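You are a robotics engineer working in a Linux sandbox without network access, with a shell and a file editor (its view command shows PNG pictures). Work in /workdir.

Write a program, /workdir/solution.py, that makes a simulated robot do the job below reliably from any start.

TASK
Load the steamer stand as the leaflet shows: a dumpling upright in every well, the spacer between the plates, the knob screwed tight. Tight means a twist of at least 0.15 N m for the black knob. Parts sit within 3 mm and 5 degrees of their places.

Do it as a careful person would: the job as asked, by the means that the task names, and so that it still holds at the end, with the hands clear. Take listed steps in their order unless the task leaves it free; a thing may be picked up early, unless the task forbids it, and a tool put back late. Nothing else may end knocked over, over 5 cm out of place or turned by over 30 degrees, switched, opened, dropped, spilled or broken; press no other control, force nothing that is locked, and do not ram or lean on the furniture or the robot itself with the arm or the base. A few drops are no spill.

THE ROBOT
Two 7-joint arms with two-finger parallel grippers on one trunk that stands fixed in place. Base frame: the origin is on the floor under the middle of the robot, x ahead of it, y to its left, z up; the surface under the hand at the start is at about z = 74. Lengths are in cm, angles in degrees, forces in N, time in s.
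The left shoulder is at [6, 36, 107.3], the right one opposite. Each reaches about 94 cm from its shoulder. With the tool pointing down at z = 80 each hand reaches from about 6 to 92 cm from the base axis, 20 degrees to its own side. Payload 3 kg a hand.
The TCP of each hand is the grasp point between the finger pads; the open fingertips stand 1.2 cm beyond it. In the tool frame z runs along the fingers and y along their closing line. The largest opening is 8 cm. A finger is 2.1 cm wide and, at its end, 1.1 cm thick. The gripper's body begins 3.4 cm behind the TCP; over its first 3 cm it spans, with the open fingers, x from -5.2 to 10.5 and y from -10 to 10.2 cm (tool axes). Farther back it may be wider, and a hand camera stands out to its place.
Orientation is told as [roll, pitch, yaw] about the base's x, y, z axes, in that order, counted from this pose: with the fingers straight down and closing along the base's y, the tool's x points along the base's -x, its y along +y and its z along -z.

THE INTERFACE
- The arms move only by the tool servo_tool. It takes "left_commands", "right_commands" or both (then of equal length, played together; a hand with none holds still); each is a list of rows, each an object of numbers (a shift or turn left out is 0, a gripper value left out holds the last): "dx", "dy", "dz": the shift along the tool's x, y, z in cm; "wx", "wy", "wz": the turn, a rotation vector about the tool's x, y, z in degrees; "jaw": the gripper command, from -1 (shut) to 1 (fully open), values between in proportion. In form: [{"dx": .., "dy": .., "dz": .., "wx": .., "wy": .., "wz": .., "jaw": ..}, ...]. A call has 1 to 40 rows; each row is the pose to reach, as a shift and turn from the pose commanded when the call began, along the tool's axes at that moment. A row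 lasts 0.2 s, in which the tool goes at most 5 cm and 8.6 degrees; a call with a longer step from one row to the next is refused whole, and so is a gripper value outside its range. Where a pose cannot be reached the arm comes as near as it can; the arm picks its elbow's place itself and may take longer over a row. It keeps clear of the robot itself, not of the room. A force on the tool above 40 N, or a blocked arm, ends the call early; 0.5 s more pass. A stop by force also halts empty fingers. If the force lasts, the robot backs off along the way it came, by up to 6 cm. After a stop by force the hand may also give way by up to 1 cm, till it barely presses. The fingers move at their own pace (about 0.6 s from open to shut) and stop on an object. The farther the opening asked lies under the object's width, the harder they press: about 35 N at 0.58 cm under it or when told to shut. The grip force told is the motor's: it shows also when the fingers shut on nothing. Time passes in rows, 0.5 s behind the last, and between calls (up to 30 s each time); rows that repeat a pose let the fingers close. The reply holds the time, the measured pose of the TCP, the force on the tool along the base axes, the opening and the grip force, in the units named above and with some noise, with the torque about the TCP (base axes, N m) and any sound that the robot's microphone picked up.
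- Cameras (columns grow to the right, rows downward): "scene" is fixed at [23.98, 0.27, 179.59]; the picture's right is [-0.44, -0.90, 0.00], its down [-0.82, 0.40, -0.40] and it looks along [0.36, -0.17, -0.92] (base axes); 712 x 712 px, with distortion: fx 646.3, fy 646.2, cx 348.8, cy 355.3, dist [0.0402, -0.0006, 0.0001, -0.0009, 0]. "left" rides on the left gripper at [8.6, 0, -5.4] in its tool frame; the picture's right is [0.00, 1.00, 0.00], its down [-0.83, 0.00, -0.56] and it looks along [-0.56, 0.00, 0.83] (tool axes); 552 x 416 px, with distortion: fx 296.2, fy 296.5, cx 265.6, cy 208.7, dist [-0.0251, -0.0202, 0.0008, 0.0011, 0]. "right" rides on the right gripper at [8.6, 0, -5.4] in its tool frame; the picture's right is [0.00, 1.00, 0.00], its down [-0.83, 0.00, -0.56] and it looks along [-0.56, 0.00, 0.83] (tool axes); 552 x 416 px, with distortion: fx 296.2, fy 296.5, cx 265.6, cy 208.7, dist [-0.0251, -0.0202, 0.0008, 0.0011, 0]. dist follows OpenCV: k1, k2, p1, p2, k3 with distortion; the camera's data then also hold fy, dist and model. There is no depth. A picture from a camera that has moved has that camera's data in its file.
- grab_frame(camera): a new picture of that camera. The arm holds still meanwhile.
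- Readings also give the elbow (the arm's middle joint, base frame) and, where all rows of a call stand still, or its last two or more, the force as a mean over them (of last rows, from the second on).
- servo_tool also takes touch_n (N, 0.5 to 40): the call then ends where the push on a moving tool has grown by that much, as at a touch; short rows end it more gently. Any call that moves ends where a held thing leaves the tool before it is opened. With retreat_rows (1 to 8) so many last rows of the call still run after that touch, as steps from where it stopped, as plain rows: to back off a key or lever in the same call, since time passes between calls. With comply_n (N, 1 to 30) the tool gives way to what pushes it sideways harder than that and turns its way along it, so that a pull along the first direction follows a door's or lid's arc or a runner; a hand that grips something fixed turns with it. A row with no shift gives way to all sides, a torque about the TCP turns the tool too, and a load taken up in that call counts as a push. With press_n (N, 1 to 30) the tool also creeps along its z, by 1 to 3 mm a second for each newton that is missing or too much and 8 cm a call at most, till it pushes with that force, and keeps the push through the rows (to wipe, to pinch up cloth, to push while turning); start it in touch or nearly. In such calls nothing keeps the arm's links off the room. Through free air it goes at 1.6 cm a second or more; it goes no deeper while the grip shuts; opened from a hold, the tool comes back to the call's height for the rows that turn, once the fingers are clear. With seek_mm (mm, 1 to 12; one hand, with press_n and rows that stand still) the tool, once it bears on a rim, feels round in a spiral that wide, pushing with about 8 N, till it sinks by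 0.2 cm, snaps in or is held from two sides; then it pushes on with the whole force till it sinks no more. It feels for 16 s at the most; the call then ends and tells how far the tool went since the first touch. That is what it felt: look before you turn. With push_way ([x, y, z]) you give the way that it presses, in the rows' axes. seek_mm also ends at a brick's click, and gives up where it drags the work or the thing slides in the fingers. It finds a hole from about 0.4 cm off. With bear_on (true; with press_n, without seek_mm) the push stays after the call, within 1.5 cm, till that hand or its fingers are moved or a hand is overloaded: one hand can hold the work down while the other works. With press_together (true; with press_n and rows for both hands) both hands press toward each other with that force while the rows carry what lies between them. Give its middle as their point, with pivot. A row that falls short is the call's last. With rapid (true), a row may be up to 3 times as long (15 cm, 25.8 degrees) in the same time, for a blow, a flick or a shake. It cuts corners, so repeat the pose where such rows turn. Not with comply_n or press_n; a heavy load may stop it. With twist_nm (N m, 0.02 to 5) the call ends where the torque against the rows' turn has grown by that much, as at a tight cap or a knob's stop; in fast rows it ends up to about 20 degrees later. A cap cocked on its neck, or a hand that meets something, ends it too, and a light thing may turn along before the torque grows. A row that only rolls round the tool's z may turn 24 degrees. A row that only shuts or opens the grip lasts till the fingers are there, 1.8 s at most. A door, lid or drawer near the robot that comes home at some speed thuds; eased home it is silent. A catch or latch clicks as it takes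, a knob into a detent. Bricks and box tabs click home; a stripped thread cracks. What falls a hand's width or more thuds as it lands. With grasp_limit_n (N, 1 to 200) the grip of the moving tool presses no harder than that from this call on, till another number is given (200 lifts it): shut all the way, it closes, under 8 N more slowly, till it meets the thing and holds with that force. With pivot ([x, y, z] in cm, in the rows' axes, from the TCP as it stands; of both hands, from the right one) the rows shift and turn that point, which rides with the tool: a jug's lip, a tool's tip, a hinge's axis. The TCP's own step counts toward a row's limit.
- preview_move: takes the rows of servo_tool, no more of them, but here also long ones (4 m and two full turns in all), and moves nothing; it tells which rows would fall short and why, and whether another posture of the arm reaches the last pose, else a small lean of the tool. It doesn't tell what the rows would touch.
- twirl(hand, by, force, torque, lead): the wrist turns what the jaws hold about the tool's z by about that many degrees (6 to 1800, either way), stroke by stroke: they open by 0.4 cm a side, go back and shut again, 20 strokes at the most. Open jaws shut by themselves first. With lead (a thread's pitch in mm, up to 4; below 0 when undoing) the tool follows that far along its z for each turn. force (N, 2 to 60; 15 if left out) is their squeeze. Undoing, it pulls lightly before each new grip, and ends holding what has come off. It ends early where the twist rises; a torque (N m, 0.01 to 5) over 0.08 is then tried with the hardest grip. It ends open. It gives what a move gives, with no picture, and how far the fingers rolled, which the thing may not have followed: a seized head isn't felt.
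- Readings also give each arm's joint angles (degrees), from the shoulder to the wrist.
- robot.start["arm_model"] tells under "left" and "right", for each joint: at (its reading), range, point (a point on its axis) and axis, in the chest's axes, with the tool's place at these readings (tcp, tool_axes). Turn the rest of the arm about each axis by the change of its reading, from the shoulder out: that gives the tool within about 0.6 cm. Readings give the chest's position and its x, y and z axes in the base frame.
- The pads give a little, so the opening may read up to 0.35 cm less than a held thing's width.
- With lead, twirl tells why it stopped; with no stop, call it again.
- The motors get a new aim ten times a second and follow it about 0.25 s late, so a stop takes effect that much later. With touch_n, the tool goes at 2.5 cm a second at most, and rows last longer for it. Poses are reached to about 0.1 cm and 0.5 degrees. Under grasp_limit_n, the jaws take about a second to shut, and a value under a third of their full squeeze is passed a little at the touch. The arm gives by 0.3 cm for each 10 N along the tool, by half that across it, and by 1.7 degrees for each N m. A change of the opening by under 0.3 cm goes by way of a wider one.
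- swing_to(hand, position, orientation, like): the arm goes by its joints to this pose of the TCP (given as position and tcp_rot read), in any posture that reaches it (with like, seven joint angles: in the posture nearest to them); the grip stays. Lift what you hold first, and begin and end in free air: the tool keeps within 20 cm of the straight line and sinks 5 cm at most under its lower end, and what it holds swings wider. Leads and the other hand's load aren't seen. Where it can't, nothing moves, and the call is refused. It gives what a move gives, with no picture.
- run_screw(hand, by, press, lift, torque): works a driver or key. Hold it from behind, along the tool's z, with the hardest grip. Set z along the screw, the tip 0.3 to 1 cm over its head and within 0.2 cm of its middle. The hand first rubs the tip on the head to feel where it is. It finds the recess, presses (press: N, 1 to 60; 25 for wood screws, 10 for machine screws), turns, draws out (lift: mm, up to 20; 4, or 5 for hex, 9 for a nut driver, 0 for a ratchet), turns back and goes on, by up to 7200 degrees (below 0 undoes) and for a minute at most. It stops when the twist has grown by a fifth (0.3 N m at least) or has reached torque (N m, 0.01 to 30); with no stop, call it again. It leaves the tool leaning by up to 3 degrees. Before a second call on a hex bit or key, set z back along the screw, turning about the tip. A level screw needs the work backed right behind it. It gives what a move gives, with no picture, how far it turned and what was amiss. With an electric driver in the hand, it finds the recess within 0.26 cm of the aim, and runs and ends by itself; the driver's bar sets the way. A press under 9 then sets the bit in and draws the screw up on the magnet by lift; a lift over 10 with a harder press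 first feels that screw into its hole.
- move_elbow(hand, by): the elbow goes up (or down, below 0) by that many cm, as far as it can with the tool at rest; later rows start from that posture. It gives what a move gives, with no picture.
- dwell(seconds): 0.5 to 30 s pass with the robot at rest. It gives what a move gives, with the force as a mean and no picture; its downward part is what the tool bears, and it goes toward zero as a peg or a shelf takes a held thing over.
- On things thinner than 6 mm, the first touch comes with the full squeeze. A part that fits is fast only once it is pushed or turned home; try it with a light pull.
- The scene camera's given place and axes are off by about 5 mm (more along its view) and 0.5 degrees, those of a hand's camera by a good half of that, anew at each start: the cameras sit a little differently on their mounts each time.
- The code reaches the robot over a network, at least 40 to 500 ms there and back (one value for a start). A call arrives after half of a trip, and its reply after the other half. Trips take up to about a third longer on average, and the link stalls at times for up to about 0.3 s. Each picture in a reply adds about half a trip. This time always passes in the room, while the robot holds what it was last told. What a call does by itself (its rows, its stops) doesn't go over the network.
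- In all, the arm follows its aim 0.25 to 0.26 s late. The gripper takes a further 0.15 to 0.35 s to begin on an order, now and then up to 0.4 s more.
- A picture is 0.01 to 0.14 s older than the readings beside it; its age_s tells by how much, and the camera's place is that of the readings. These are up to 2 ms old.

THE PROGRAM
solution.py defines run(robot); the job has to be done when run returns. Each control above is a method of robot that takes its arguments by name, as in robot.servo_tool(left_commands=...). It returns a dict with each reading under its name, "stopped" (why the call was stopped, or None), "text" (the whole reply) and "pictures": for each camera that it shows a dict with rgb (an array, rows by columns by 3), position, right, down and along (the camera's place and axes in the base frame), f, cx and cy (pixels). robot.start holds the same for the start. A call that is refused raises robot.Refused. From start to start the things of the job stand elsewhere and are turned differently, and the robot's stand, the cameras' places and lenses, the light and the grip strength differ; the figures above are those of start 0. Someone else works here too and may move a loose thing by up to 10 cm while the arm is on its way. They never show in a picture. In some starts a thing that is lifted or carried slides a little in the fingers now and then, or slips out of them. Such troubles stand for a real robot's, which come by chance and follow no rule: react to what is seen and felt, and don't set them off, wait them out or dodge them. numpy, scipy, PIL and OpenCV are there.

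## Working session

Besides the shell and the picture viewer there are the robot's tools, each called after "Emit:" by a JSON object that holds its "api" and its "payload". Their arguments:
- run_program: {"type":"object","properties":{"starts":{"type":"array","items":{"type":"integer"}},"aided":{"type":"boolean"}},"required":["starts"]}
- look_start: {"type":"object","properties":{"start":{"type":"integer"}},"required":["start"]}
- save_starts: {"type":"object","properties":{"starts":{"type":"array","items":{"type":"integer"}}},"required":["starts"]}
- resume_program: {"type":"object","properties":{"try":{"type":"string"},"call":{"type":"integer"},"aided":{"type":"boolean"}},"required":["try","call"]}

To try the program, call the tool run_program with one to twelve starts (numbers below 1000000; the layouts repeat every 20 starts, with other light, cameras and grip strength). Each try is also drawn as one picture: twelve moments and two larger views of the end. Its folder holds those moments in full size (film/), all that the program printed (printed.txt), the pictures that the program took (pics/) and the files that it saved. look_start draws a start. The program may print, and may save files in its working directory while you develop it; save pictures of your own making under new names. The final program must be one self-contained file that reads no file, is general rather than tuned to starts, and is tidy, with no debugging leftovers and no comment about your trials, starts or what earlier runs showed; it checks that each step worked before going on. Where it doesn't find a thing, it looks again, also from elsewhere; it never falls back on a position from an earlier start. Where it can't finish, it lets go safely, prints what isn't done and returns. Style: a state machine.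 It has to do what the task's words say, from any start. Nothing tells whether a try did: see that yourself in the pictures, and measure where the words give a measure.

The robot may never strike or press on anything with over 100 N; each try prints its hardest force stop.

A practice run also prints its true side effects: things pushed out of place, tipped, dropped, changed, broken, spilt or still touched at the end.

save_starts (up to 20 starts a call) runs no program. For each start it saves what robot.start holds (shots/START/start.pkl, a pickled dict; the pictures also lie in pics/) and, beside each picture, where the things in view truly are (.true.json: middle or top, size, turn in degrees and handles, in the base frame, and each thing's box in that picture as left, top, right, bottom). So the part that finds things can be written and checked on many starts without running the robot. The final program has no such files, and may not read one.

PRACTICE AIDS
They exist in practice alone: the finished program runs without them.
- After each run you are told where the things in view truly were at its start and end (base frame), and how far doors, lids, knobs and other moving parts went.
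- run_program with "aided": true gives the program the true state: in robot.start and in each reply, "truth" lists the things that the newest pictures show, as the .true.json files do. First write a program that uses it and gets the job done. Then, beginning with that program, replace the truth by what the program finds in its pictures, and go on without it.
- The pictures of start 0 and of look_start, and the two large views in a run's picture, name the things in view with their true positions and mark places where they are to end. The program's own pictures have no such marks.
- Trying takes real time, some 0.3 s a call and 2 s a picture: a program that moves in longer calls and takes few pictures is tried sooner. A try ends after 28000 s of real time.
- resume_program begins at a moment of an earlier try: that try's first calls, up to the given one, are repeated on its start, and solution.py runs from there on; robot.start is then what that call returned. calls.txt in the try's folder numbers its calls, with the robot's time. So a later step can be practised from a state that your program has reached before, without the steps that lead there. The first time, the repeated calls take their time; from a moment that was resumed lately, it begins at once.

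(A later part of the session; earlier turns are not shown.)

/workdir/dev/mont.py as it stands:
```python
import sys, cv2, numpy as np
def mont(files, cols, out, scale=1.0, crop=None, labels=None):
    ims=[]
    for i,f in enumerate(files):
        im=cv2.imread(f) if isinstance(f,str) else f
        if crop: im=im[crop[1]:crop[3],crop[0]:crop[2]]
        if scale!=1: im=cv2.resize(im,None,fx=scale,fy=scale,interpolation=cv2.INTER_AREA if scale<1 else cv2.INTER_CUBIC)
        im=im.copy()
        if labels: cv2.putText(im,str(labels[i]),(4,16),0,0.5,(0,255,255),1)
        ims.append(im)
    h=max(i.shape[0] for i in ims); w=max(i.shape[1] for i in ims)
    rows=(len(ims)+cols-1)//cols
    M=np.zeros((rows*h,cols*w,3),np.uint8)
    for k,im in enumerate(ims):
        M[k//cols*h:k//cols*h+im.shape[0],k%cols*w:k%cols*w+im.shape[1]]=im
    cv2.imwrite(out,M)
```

View /workdir/dev/a.png

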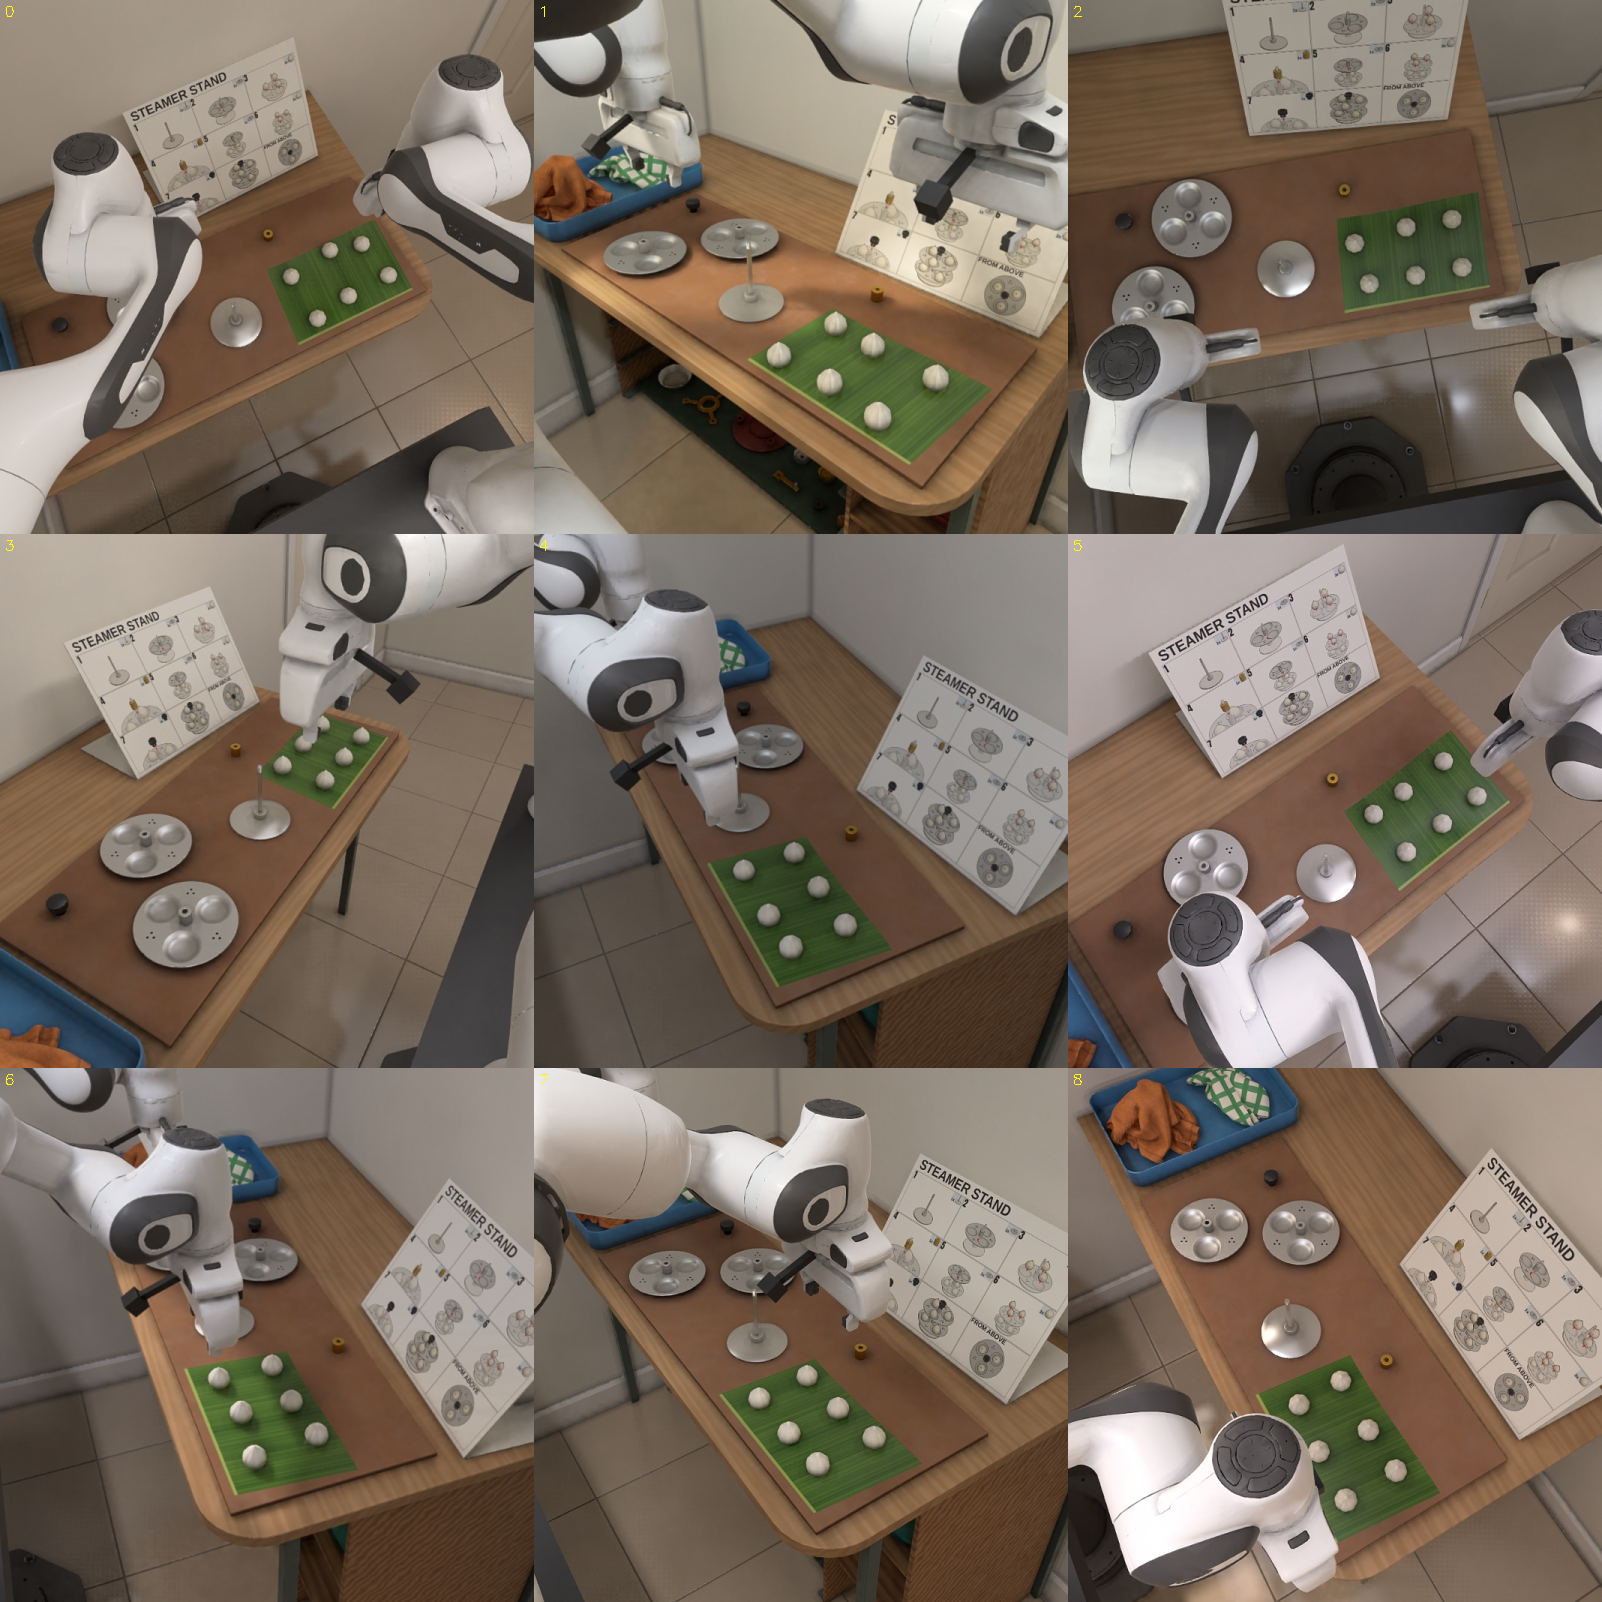

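View /workdir/dev/c.png

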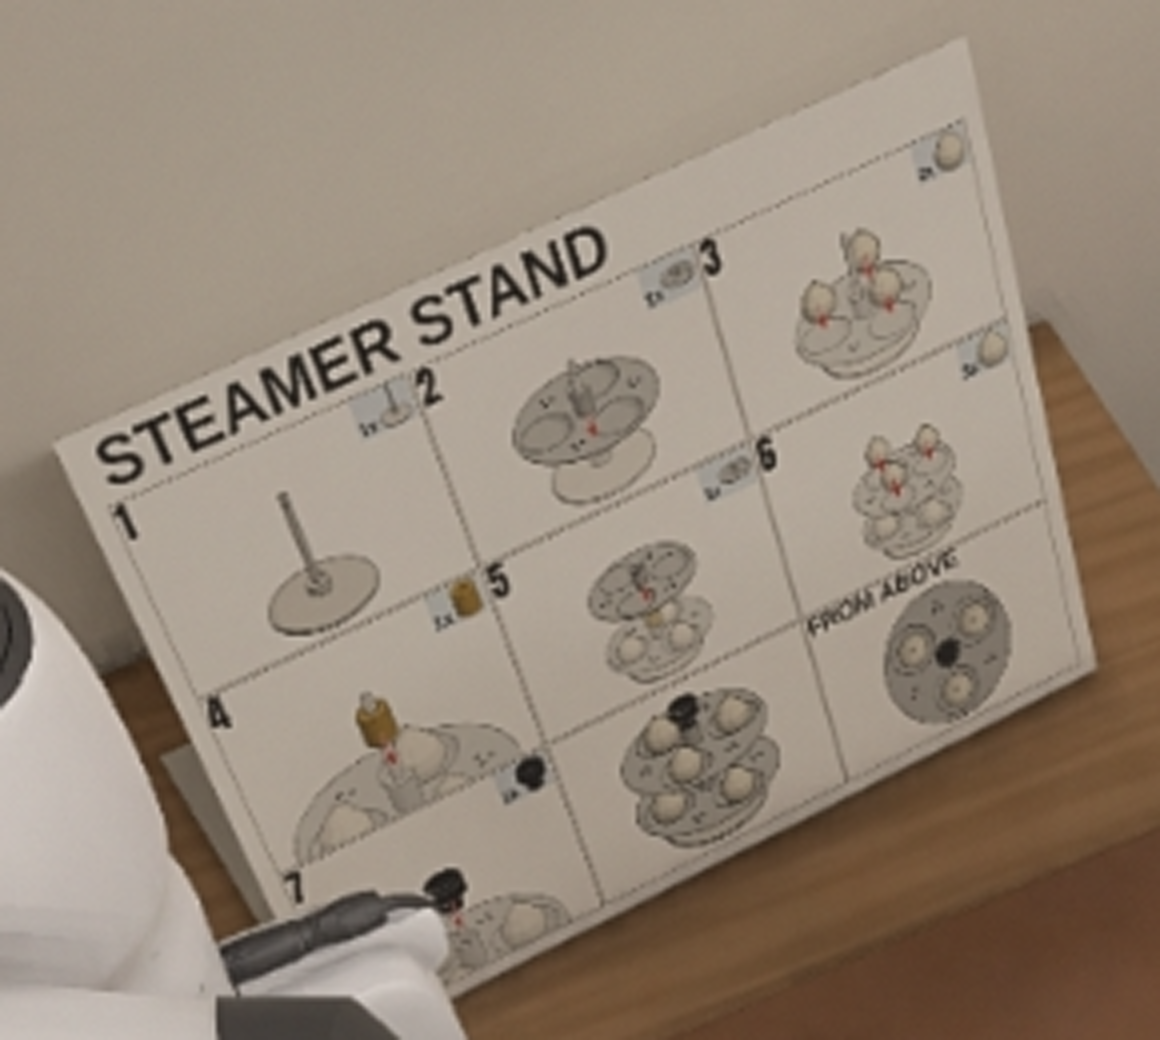

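```bash
cd /workdir/dev; python3 - <<'E'
import json,pickle
for i in range(8,20):
    s=pickle.load(open(f'../shots/{i}/start.pkl','rb'))
    th={}
    for c in ['scene','left','right']:
        for t in json.load(open(f'../shots/{i}/pics/000_{c}.true.json'))['things']:
            if 'size' not in t: print('   ??',t); continue
            th[(t['name'],tuple(t['centre']))]=t
    print('==',i,s['left_position'],s['right_position'],s['left_tcp_rot'],s['chest position'],s['pictures']['scene']['position'], s['pictures']['left']['f'], s['pictures']['left']['rgb'].shape, s['pictures']['scene']['rgb'].shape)
    for k in sorted(th):
        t=th[k]
        if 'dumpling' in t['name']: continue
        print('  ',t['name'],t['centre'],t['size'],t['yaw'],t['foot_top_z'])
    print('   dump',[(t['centre'][:2]) for t in th.values() if 'dump' in t['name']], {tuple(t['size']) for t in th.values() if 'dump' in t['name']})
E
```

```text
   ?? {'name': 'orange t-shirt', 'centre': [63.8, 56.2, 77.8], 'corners': [[54.5, 62.8, 74.7], [60.9, 46.8, 74.6], [72.7, 49.8, 77.0], [66.8, 65.6, 74.6]], 'top_z': 86.6, 'box': [50, 14, 177, 127]}
   ?? {'name': 'orange t-shirt', 'centre': [63.8, 56.2, 77.8], 'corners': [[54.5, 62.8, 74.7], [60.9, 46.8, 74.6], [72.7, 49.8, 77.0], [66.8, 65.6, 74.6]], 'top_z': 86.6, 'box': [200, 167, 309, 266]}
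   ?? {'name': 'orange t-shirt', 'centre': [63.8, 56.2, 77.8], 'corners': [[54.5, 62.8, 74.7], [60.9, 46.8, 74.6], [72.7, 49.8, 77.0], [66.8, 65.6, 74.6]], 'top_z': 86.6}
== 8 [41.7, 58.08, 115.1] [49.86, -38.39, 102.97] [0.0, 0.0, 0.0] [-0.0, 0.01, 107.29] [ 48.72 -50.96 176.99] 296.2 (416, 552, 3) (712, 712, 3)
   black knob [80.4, 29.3, 76.4] [3.2, 3.2, 2.9] 171.0 [75.0, 77.9]
   brass spacer [79.4, -19.9, 76.1] [2.2, 2.1, 2.2] -31.0 [75.0, 77.2]
   steamer plate [63.0, 24.0, 76.8] [16.0, 16.0, 3.6] -90.0 [75.0, 78.6]
   steamer plate [79.5, 14.0, 76.8] [16.0, 16.0, 3.6] -90.0 [75.0, 78.6]
   steamer stand [67.0, -4.9, 81.4] [11.6, 11.6, 12.8] 162.0 [75.0, 87.8]
   dump [[61.1, -19.2], [60.0, -28.5], [60.0, -38.0], [70.0, -19.0], [69.6, -29.5], [70.0, -38.0]] {(3.8, 3.6, 3.9)}
== 9 [52.09, 17.88, 99.62] [66.28, -19.77, 105.79] [0.0, 0.0, 0.0] [0.0, -0.02, 107.29] [   4.04 -119.11  180.5 ] 296.2 (416, 552, 3) (712, 712, 3)
   black knob [78.6, 41.2, 76.4] [3.2, 3.2, 2.9] 174.0 [75.0, 77.9]
   brass spacer [77.0, -4.0, 76.1] [2.2, 2.1, 2.2] -90.0 [75.0, 77.2]
   brown board [66.0, 12.0, 74.5] [86.0, 35.0, 1.0] -90.0 [74.0, 75.0]
   steamer plate [58.0, 39.0, 76.8] [16.0, 16.0, 3.6] -90.0 [75.0, 78.6]
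   steamer plate [74.5, 29.0, 76.8] [16.0, 16.0, 3.6] -90.0 [75.0, 78.6]
   steamer stand [61.0, 12.0, 81.4] [11.6, 11.6, 12.8] -90.0 [75.0, 87.8]
   steamer stand leaflet [99.8, -6.4, 87.3] [42.0, 19.3, 26.5] -90.0 [74.0, 100.5]
   dump [[55.0, -4.0], [55.0, -13.5], [57.0, -24.7], [65.0, -4.0], [65.0, -13.5], [65.0, -23.0]] {(3.8, 3.6, 3.9)}
== 10 [61.5, 11.64, 103.95] [52.31, -34.21, 105.99] [0.0, 0.0, 0.0] [0.01, 0.01, 107.31] [  1.19 -59.01 136.48] 296.2 (416, 552, 3) (712, 712, 3)
   black knob [67.0, 37.0, 76.4] [3.2, 3.2, 2.9] -90.0 [75.0, 77.9]
   brass spacer [68.4, -14.4, 76.1] [2.2, 2.1, 2.2] 86.0 [75.0, 77.2]
   brown board [56.0, 2.0, 74.5] [86.0, 35.0, 1.0] -90.0 [74.0, 75.0]
   steamer plate [48.0, 29.0, 76.8] [16.0, 16.0, 3.6] -90.0 [75.0, 78.6]
   steamer plate [64.5, 19.0, 76.8] [16.0, 16.0, 3.6] -90.0 [75.0, 78.6]
   steamer stand [51.0, 2.0, 81.4] [11.6, 11.6, 12.8] -90.0 [75.0, 87.8]
   steamer stand leaflet [86.5, -14.5, 87.3] [42.0, 19.3, 26.5] -95.0 [74.0, 100.5]
   dump [[45.0, -14.0], [45.0, -23.5], [46.6, -33.1], [56.5, -15.7], [55.0, -23.5], [55.0, -33.0]] {(3.8, 3.6, 3.9)}
== 11 [62.75, 23.84, 103.42] [52.27, -28.78, 105.37] [0.0, 0.0, 0.0] [-0.0, -0.01, 107.31] [  25.13 -120.02  117.05] 296.2 (416, 552, 3) (712, 712, 3)
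   black knob [71.8, 38.7, 76.4] [3.2, 3.2, 2.9] -136.0 [75.0, 77.9]
   brass spacer [72.0, -14.0, 76.1] [2.2, 2.1, 2.2] -90.0 [75.0, 77.2]
   brown board [61.0, 2.0, 74.5] [86.0, 35.0, 1.0] -90.0 [74.0, 75.0]
   steamer plate [53.0, 29.0, 76.8] [16.0, 16.0, 3.6] -90.0 [75.0, 78.6]
   steamer plate [69.5, 19.0, 76.8] [16.0, 16.0, 3.6] -90.0 [75.0, 78.6]
   steamer stand [56.0, 2.0, 81.4] [11.6, 11.6, 12.8] -90.0 [75.0, 87.8]
   dump [[49.2, -15.2], [50.0, -23.5], [50.0, -33.0], [61.8, -14.3], [60.0, -23.5], [61.1, -34.1]] {(3.8, 3.6, 3.9)}
== 12 [58.62, 13.76, 108.35] [56.72, -28.61, 102.47] [0.0, 0.0, 0.0] [0.0, -0.0, 107.3] [   3.01 -113.78  114.25] 296.2 (416, 552, 3) (712, 712, 3)
   black knob [77.0, 37.0, 76.4] [3.2, 3.2, 2.9] -90.0 [75.0, 77.9]
   brass spacer [77.0, -14.0, 76.1] [2.2, 2.1, 2.2] -90.0 [75.0, 77.2]
   brown board [66.0, 2.0, 74.5] [86.0, 35.0, 1.0] -90.0 [74.0, 75.0]
   steamer plate [58.0, 29.0, 76.8] [16.0, 16.0, 3.6] -90.0 [75.0, 78.6]
   steamer plate [74.5, 19.0, 76.8] [16.0, 16.0, 3.6] -90.0 [75.0, 78.6]
   steamer stand [59.5, 2.2, 81.4] [11.6, 11.6, 12.8] -77.0 [75.0, 87.8]
   dump [[55.0, -14.0], [55.0, -23.5], [55.0, -33.0], [65.0, -12.2], [65.0, -23.5], [65.0, -33.0]] {(3.8, 3.6, 3.9)}
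== 13 [62.77, 13.35, 106.91] [49.72, -40.92, 108.72] [0.0, 0.0, 0.1] [0.01, -0.01, 107.3] [  -6.3  -131.94  179.97] 296.2 (416, 552, 3) (712, 712, 3)
   black knob [71.9, 26.1, 76.4] [3.2, 3.2, 2.9] 128.0 [75.0, 77.9]
   brass spacer [70.5, -20.7, 76.1] [2.2, 2.1, 2.2] 106.0 [75.0, 77.2]
   brown board [61.0, -3.0, 74.5] [86.0, 35.0, 1.0] -90.0 [74.0, 75.0]
   steamer plate [53.0, 24.0, 76.8] [16.0, 16.0, 3.6] -90.0 [75.0, 78.6]
   steamer plate [69.5, 14.0, 76.8] [16.0, 16.0, 3.6] -90.0 [75.0, 78.6]
   steamer stand [56.0, -3.0, 81.4] [11.6, 11.6, 12.8] -90.0 [75.0, 87.8]
   dump [[50.0, -19.0], [50.0, -28.5], [48.8, -35.8], [60.0, -19.0], [61.4, -27.3], [59.9, -36.4]] {(3.8, 3.6, 3.9)}
== 14 [52.29, 20.73, 102.36] [65.79, -17.08, 106.22] [0.0, 0.0, 0.0] [-0.01, -0.0, 107.31] [ 19.41  24.54 216.66] 296.2 (416, 552, 3) (712, 712, 3)
   black knob [71.2, 46.9, 76.4] [3.2, 3.2, 2.9] -90.0 [75.0, 77.9]
   brass spacer [71.2, -4.1, 76.1] [2.2, 2.1, 2.2] -90.0 [75.0, 77.2]
   brown board [60.2, 11.9, 74.5] [86.0, 35.0, 1.0] -90.0 [74.0, 75.0]
   steamer plate [51.3, 37.3, 76.8] [16.0, 16.0, 3.6] 90.0 [75.0, 78.6]
   steamer plate [68.7, 28.9, 76.8] [16.0, 16.0, 3.6] -90.0 [75.0, 78.6]
   steamer stand [55.2, 11.9, 81.4] [11.6, 11.6, 12.8] -90.0 [75.0, 87.8]
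   steamer stand leaflet [93.8, -8.8, 87.3] [42.0, 19.3, 26.5] -90.0 [74.0, 100.5]
   dump [[49.2, -4.1], [49.2, -13.6], [48.0, -20.9], [58.0, -2.5], [57.7, -15.3], [57.3, -21.9]] {(3.8, 3.6, 3.9)}
== 15 [64.93, 22.74, 104.42] [58.32, -31.63, 101.07] [0.0, 0.0, 0.0] [0.0, 0.02, 107.31] [  4.81  69.99 139.56] 296.2 (416, 552, 3) (712, 712, 3)
   black knob [71.6, 40.9, 76.4] [3.2, 3.2, 2.9] 152.0 [75.0, 77.9]
   brass spacer [72.0, -9.0, 76.1] [2.2, 2.1, 2.2] -90.0 [75.0, 77.2]
   brown board [61.0, 7.0, 74.5] [86.0, 35.0, 1.0] -90.0 [74.0, 75.0]
   steamer plate [53.0, 34.0, 76.8] [16.0, 16.0, 3.6] -90.0 [75.0, 78.6]
   steamer plate [69.5, 24.0, 76.8] [16.0, 16.0, 3.6] -90.0 [75.0, 78.6]
   steamer stand [56.0, 7.0, 81.4] [11.6, 11.6, 12.8] -90.0 [75.0, 87.8]
   steamer stand leaflet [94.6, -14.0, 87.3] [42.0, 19.3, 26.5] -83.0 [74.0, 100.5]
   dump [[50.0, -9.0], [48.6, -18.8], [49.7, -26.3], [58.6, -7.6], [60.0, -18.5], [60.0, -28.0]] {(3.8, 3.6, 3.9)}
== 16 [55.3, 20.21, 105.66] [51.46, -24.76, 107.5] [0.0, 0.0, 0.0] [0.01, -0.01, 107.3] [  5.34 -87.55 159.96] 296.2 (416, 552, 3) (712, 712, 3)
   black knob [77.7, 35.9, 76.4] [3.2, 3.2, 2.9] -65.0 [75.0, 77.9]
   brass spacer [76.1, -8.5, 76.1] [2.2, 2.1, 2.2] 13.0 [75.0, 77.2]
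   brown board [66.0, 7.0, 74.5] [86.0, 35.0, 1.0] -90.0 [74.0, 75.0]
   steamer plate [58.0, 34.0, 76.8] [16.0, 16.0, 3.6] -90.0 [75.0, 78.6]
   steamer plate [74.5, 24.0, 76.8] [16.0, 16.0, 3.6] -90.0 [75.0, 78.6]
   steamer stand [61.0, 7.0, 81.4] [11.6, 11.6, 12.8] -90.0 [75.0, 87.8]
   dump [[55.0, -9.0], [55.0, -18.5], [54.8, -25.8], [65.0, -9.0], [65.0, -18.5], [65.0, -28.0]] {(3.8, 3.6, 3.9)}
== 17 [57.28, 10.97, 99.69] [44.69, -26.04, 100.11] [0.0, 0.0, 0.0] [0.01, -0.01, 107.32] [ 46.14 -60.44 163.06] 296.2 (416, 552, 3) (712, 712, 3)
   black knob [82.3, 28.8, 76.4] [3.2, 3.2, 2.9] -105.0 [75.0, 77.9]
   brass spacer [81.9, -19.4, 76.1] [2.2, 2.1, 2.2] -90.0 [75.0, 77.2]
   brown board [70.9, -3.3, 74.5] [86.0, 35.0, 1.0] -90.0 [74.0, 75.0]
   steamer plate [62.9, 23.7, 76.8] [16.0, 16.0, 3.6] -90.0 [75.0, 78.6]
   steamer plate [79.4, 13.6, 76.8] [16.0, 16.0, 3.6] -90.0 [75.0, 78.6]
   steamer stand [65.9, -3.3, 81.4] [11.6, 11.6, 12.8] -90.0 [75.0, 87.8]
   dump [[58.9, -17.8], [58.8, -28.6], [59.8, -38.3], [70.2, -18.3], [69.8, -28.8], [68.7, -40.0]] {(3.8, 3.6, 3.9)}
== 18 [52.81, 10.51, 103.92] [55.92, -36.62, 107.96] [0.0, 0.0, 0.0] [0.01, 0.0, 107.3] [ -40.   -144.13  229.52] 296.2 (416, 552, 3) (712, 712, 3)
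   black knob [75.8, 28.9, 76.4] [3.2, 3.2, 2.9] -2.0 [75.0, 77.9]
   brass spacer [75.2, -18.7, 76.1] [2.2, 2.1, 2.2] 10.0 [75.0, 77.2]
   brown board [66.0, -3.0, 74.5] [86.0, 35.0, 1.0] -90.0 [74.0, 75.0]
   steamer plate [58.0, 24.0, 76.8] [16.0, 16.0, 3.6] -90.0 [75.0, 78.6]
   steamer plate [74.5, 14.0, 76.8] [16.0, 16.0, 3.6] -90.0 [75.0, 78.6]
   steamer stand [61.0, -3.0, 81.4] [11.6, 11.6, 12.8] -90.0 [75.0, 87.8]
   dump [[55.6, -19.9], [55.0, -28.5], [55.0, -38.0], [65.0, -19.0], [65.0, -28.5], [65.1, -35.8]] {(3.8, 3.6, 3.9)}
== 19 [48.82, 18.37, 104.19] [59.17, -23.19, 103.43] [0.0, 0.0, 0.0] [0.01, 0.0, 107.31] [-11.65 -80.77 157.42] 296.2 (416, 552, 3) (712, 712, 3)
   black knob [77.0, 42.0, 76.4] [3.2, 3.2, 2.9] -90.0 [75.0, 77.9]
   brass spacer [75.0, -7.7, 76.1] [2.2, 2.1, 2.2] -75.0 [75.0, 77.2]
   brown board [66.0, 7.0, 74.5] [86.0, 35.0, 1.0] -90.0 [74.0, 75.0]
   steamer plate [58.0, 34.0, 76.8] [16.0, 16.0, 3.6] -90.0 [75.0, 78.6]
   steamer plate [74.5, 24.0, 76.8] [16.0, 16.0, 3.6] -90.0 [75.0, 78.6]
   steamer stand [61.0, 7.0, 81.4] [11.6, 11.6, 12.8] -90.0 [75.0, 87.8]
   dump [[55.0, -9.0], [55.0, -18.5], [55.0, -28.0], [65.0, -9.0], [65.0, -18.5], [64.2, -26.1]] {(3.8, 3.6, 3.9)}
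```

View /workdir/dev/b.png

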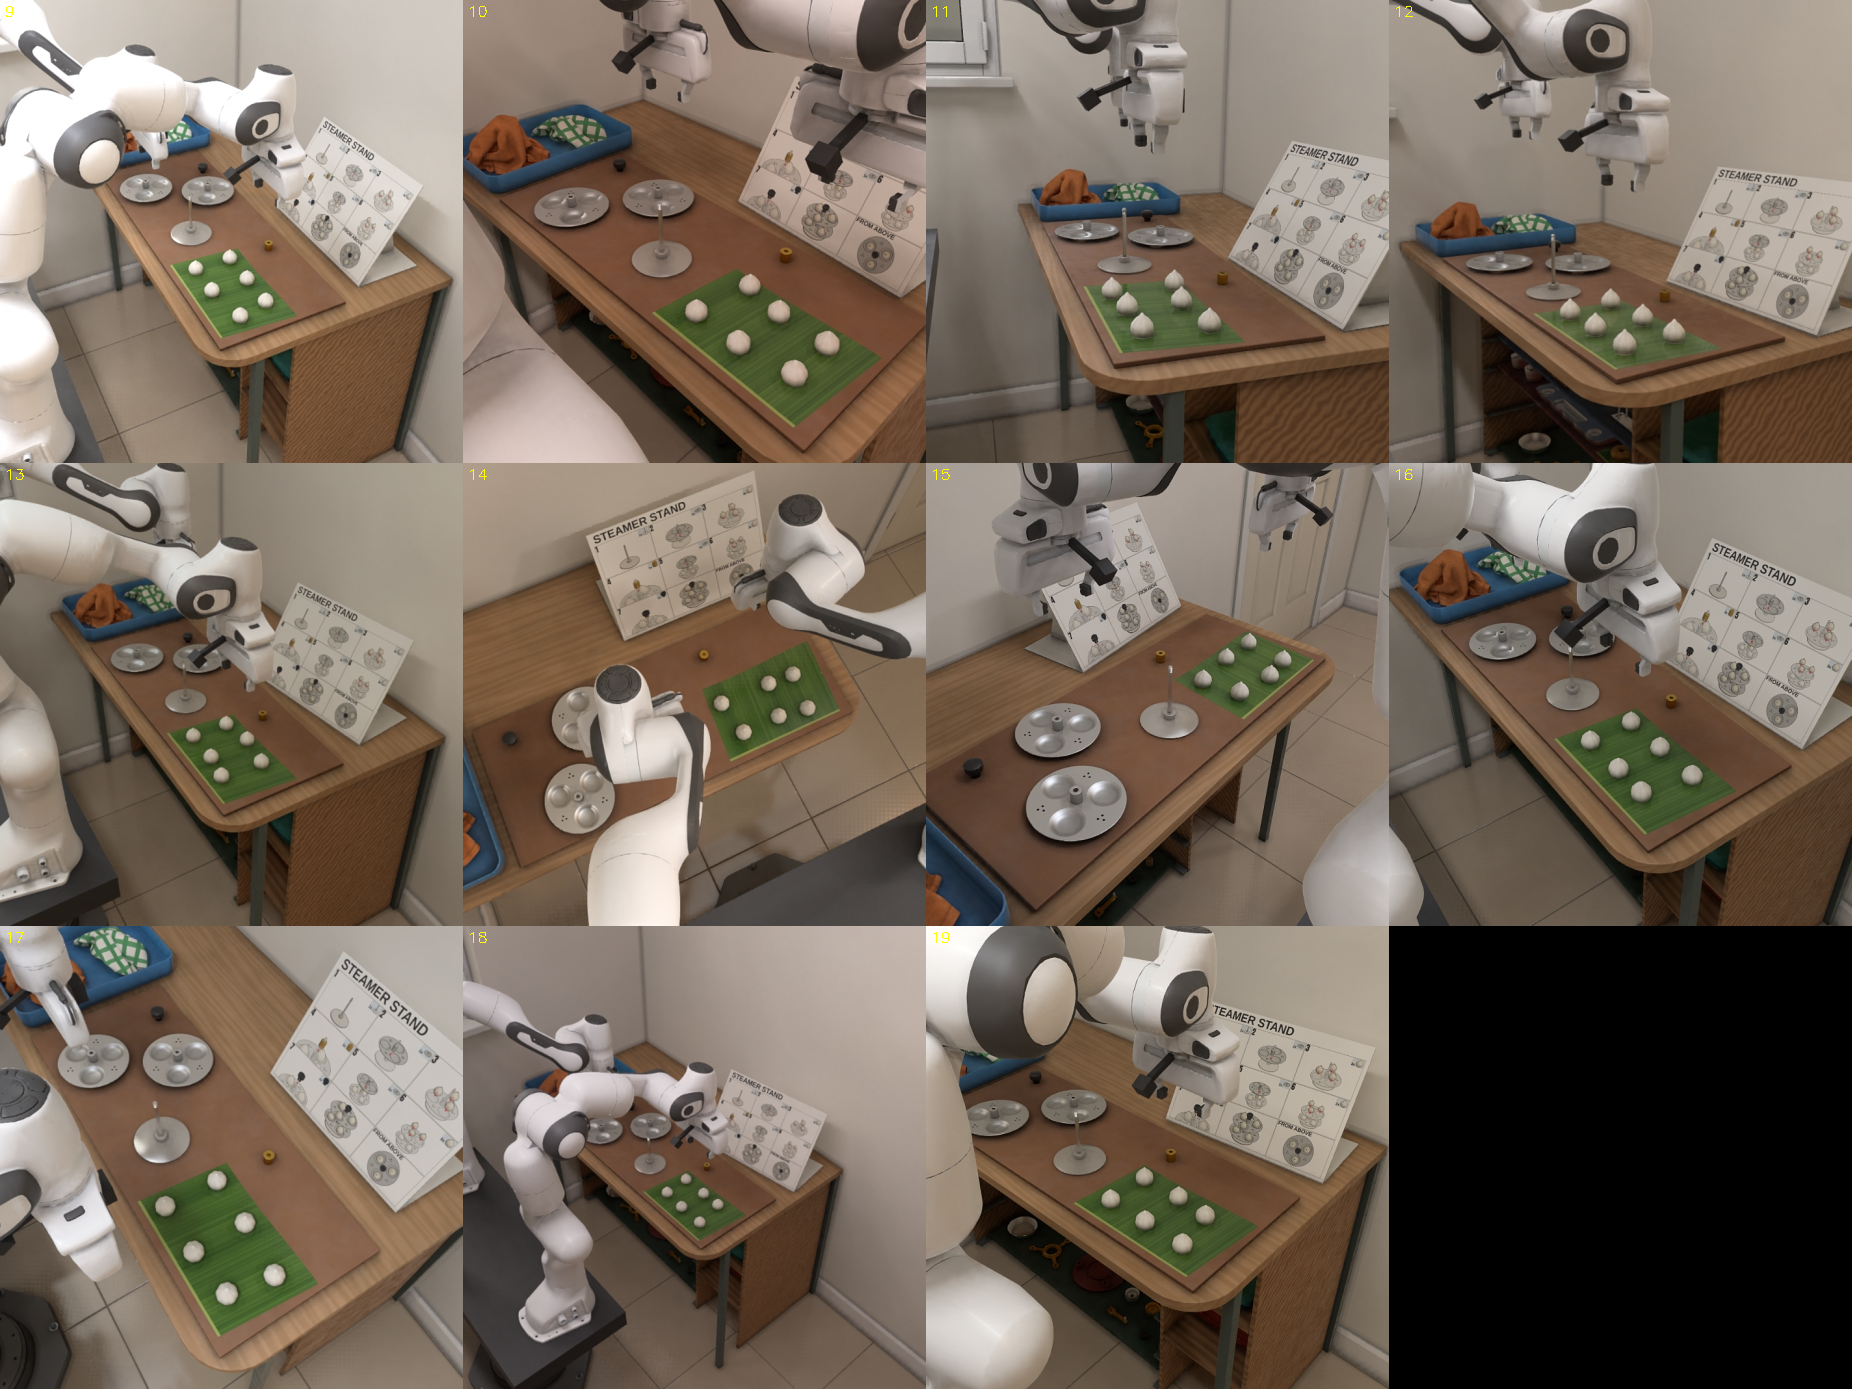

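Emit:
{"api": "look_start", "payload": {"start": 3}}

```text
t: 0.0
left_position: [40.84, 4.37, 106.39]
left_tcp_rot: [0.0, 0.0, 0.0]
left_contact_force: [0.4, 0.1, -0.4]
left_torque: [0.0, -0.01, 0.0]
left_opening: 8.0
left_finger_force: 0.0
left_joint angles: [-7.0, -18.7, 46.5, 133.5, 15.5, 60.5, 30.2]
left_elbow: [2.11, 29.29, 139.13]
right_position: [51.2, -35.7, 106.89]
right_tcp_rot: [0.0, 0.0, 0.0]
right_contact_force: [1.2, -0.4, 0.2]
right_torque: [0.0, 0.06, -0.01]
right_opening: 7.98
right_finger_force: 0.0
right_joint angles: [1.1, -16.2, -0.6, 136.6, -0.2, 59.5, 0.6]
right_elbow: [4.92, -36.4, 139.77]
chest position: [0.01, -0.0, 107.31]
chest axes: [[1.0, 0.0, 0.0], [0.0, 1.0, 0.0], [0.0, 0.0, 1.0]]
pictures: runs/002_start3/pics/000_scene.png, runs/002_start3/pics/000_right.png, runs/002_start3/pics/000_left.png
```

View /workdir/runs/002_start3/pics/000_scene.png

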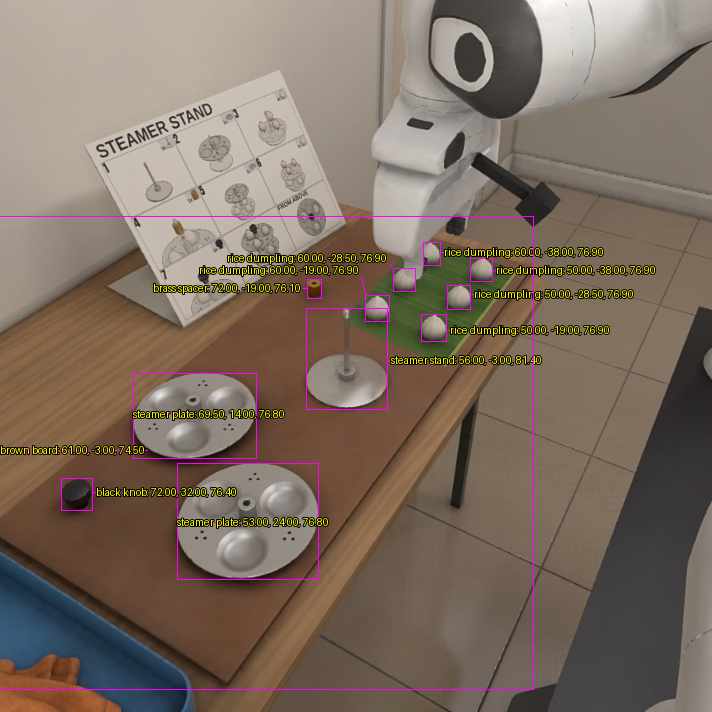

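```bash
cd /workdir/dev; python3 -c "
from mont import *
mont(['../shots/%d/pics/000_left.png'%i for i in [1,2,3,5,9,11,14,17,19]],3,'a.png',1.0,labels=[1,2,3,5,9,11,14,17,19])
"
```

```text
(no output)
```

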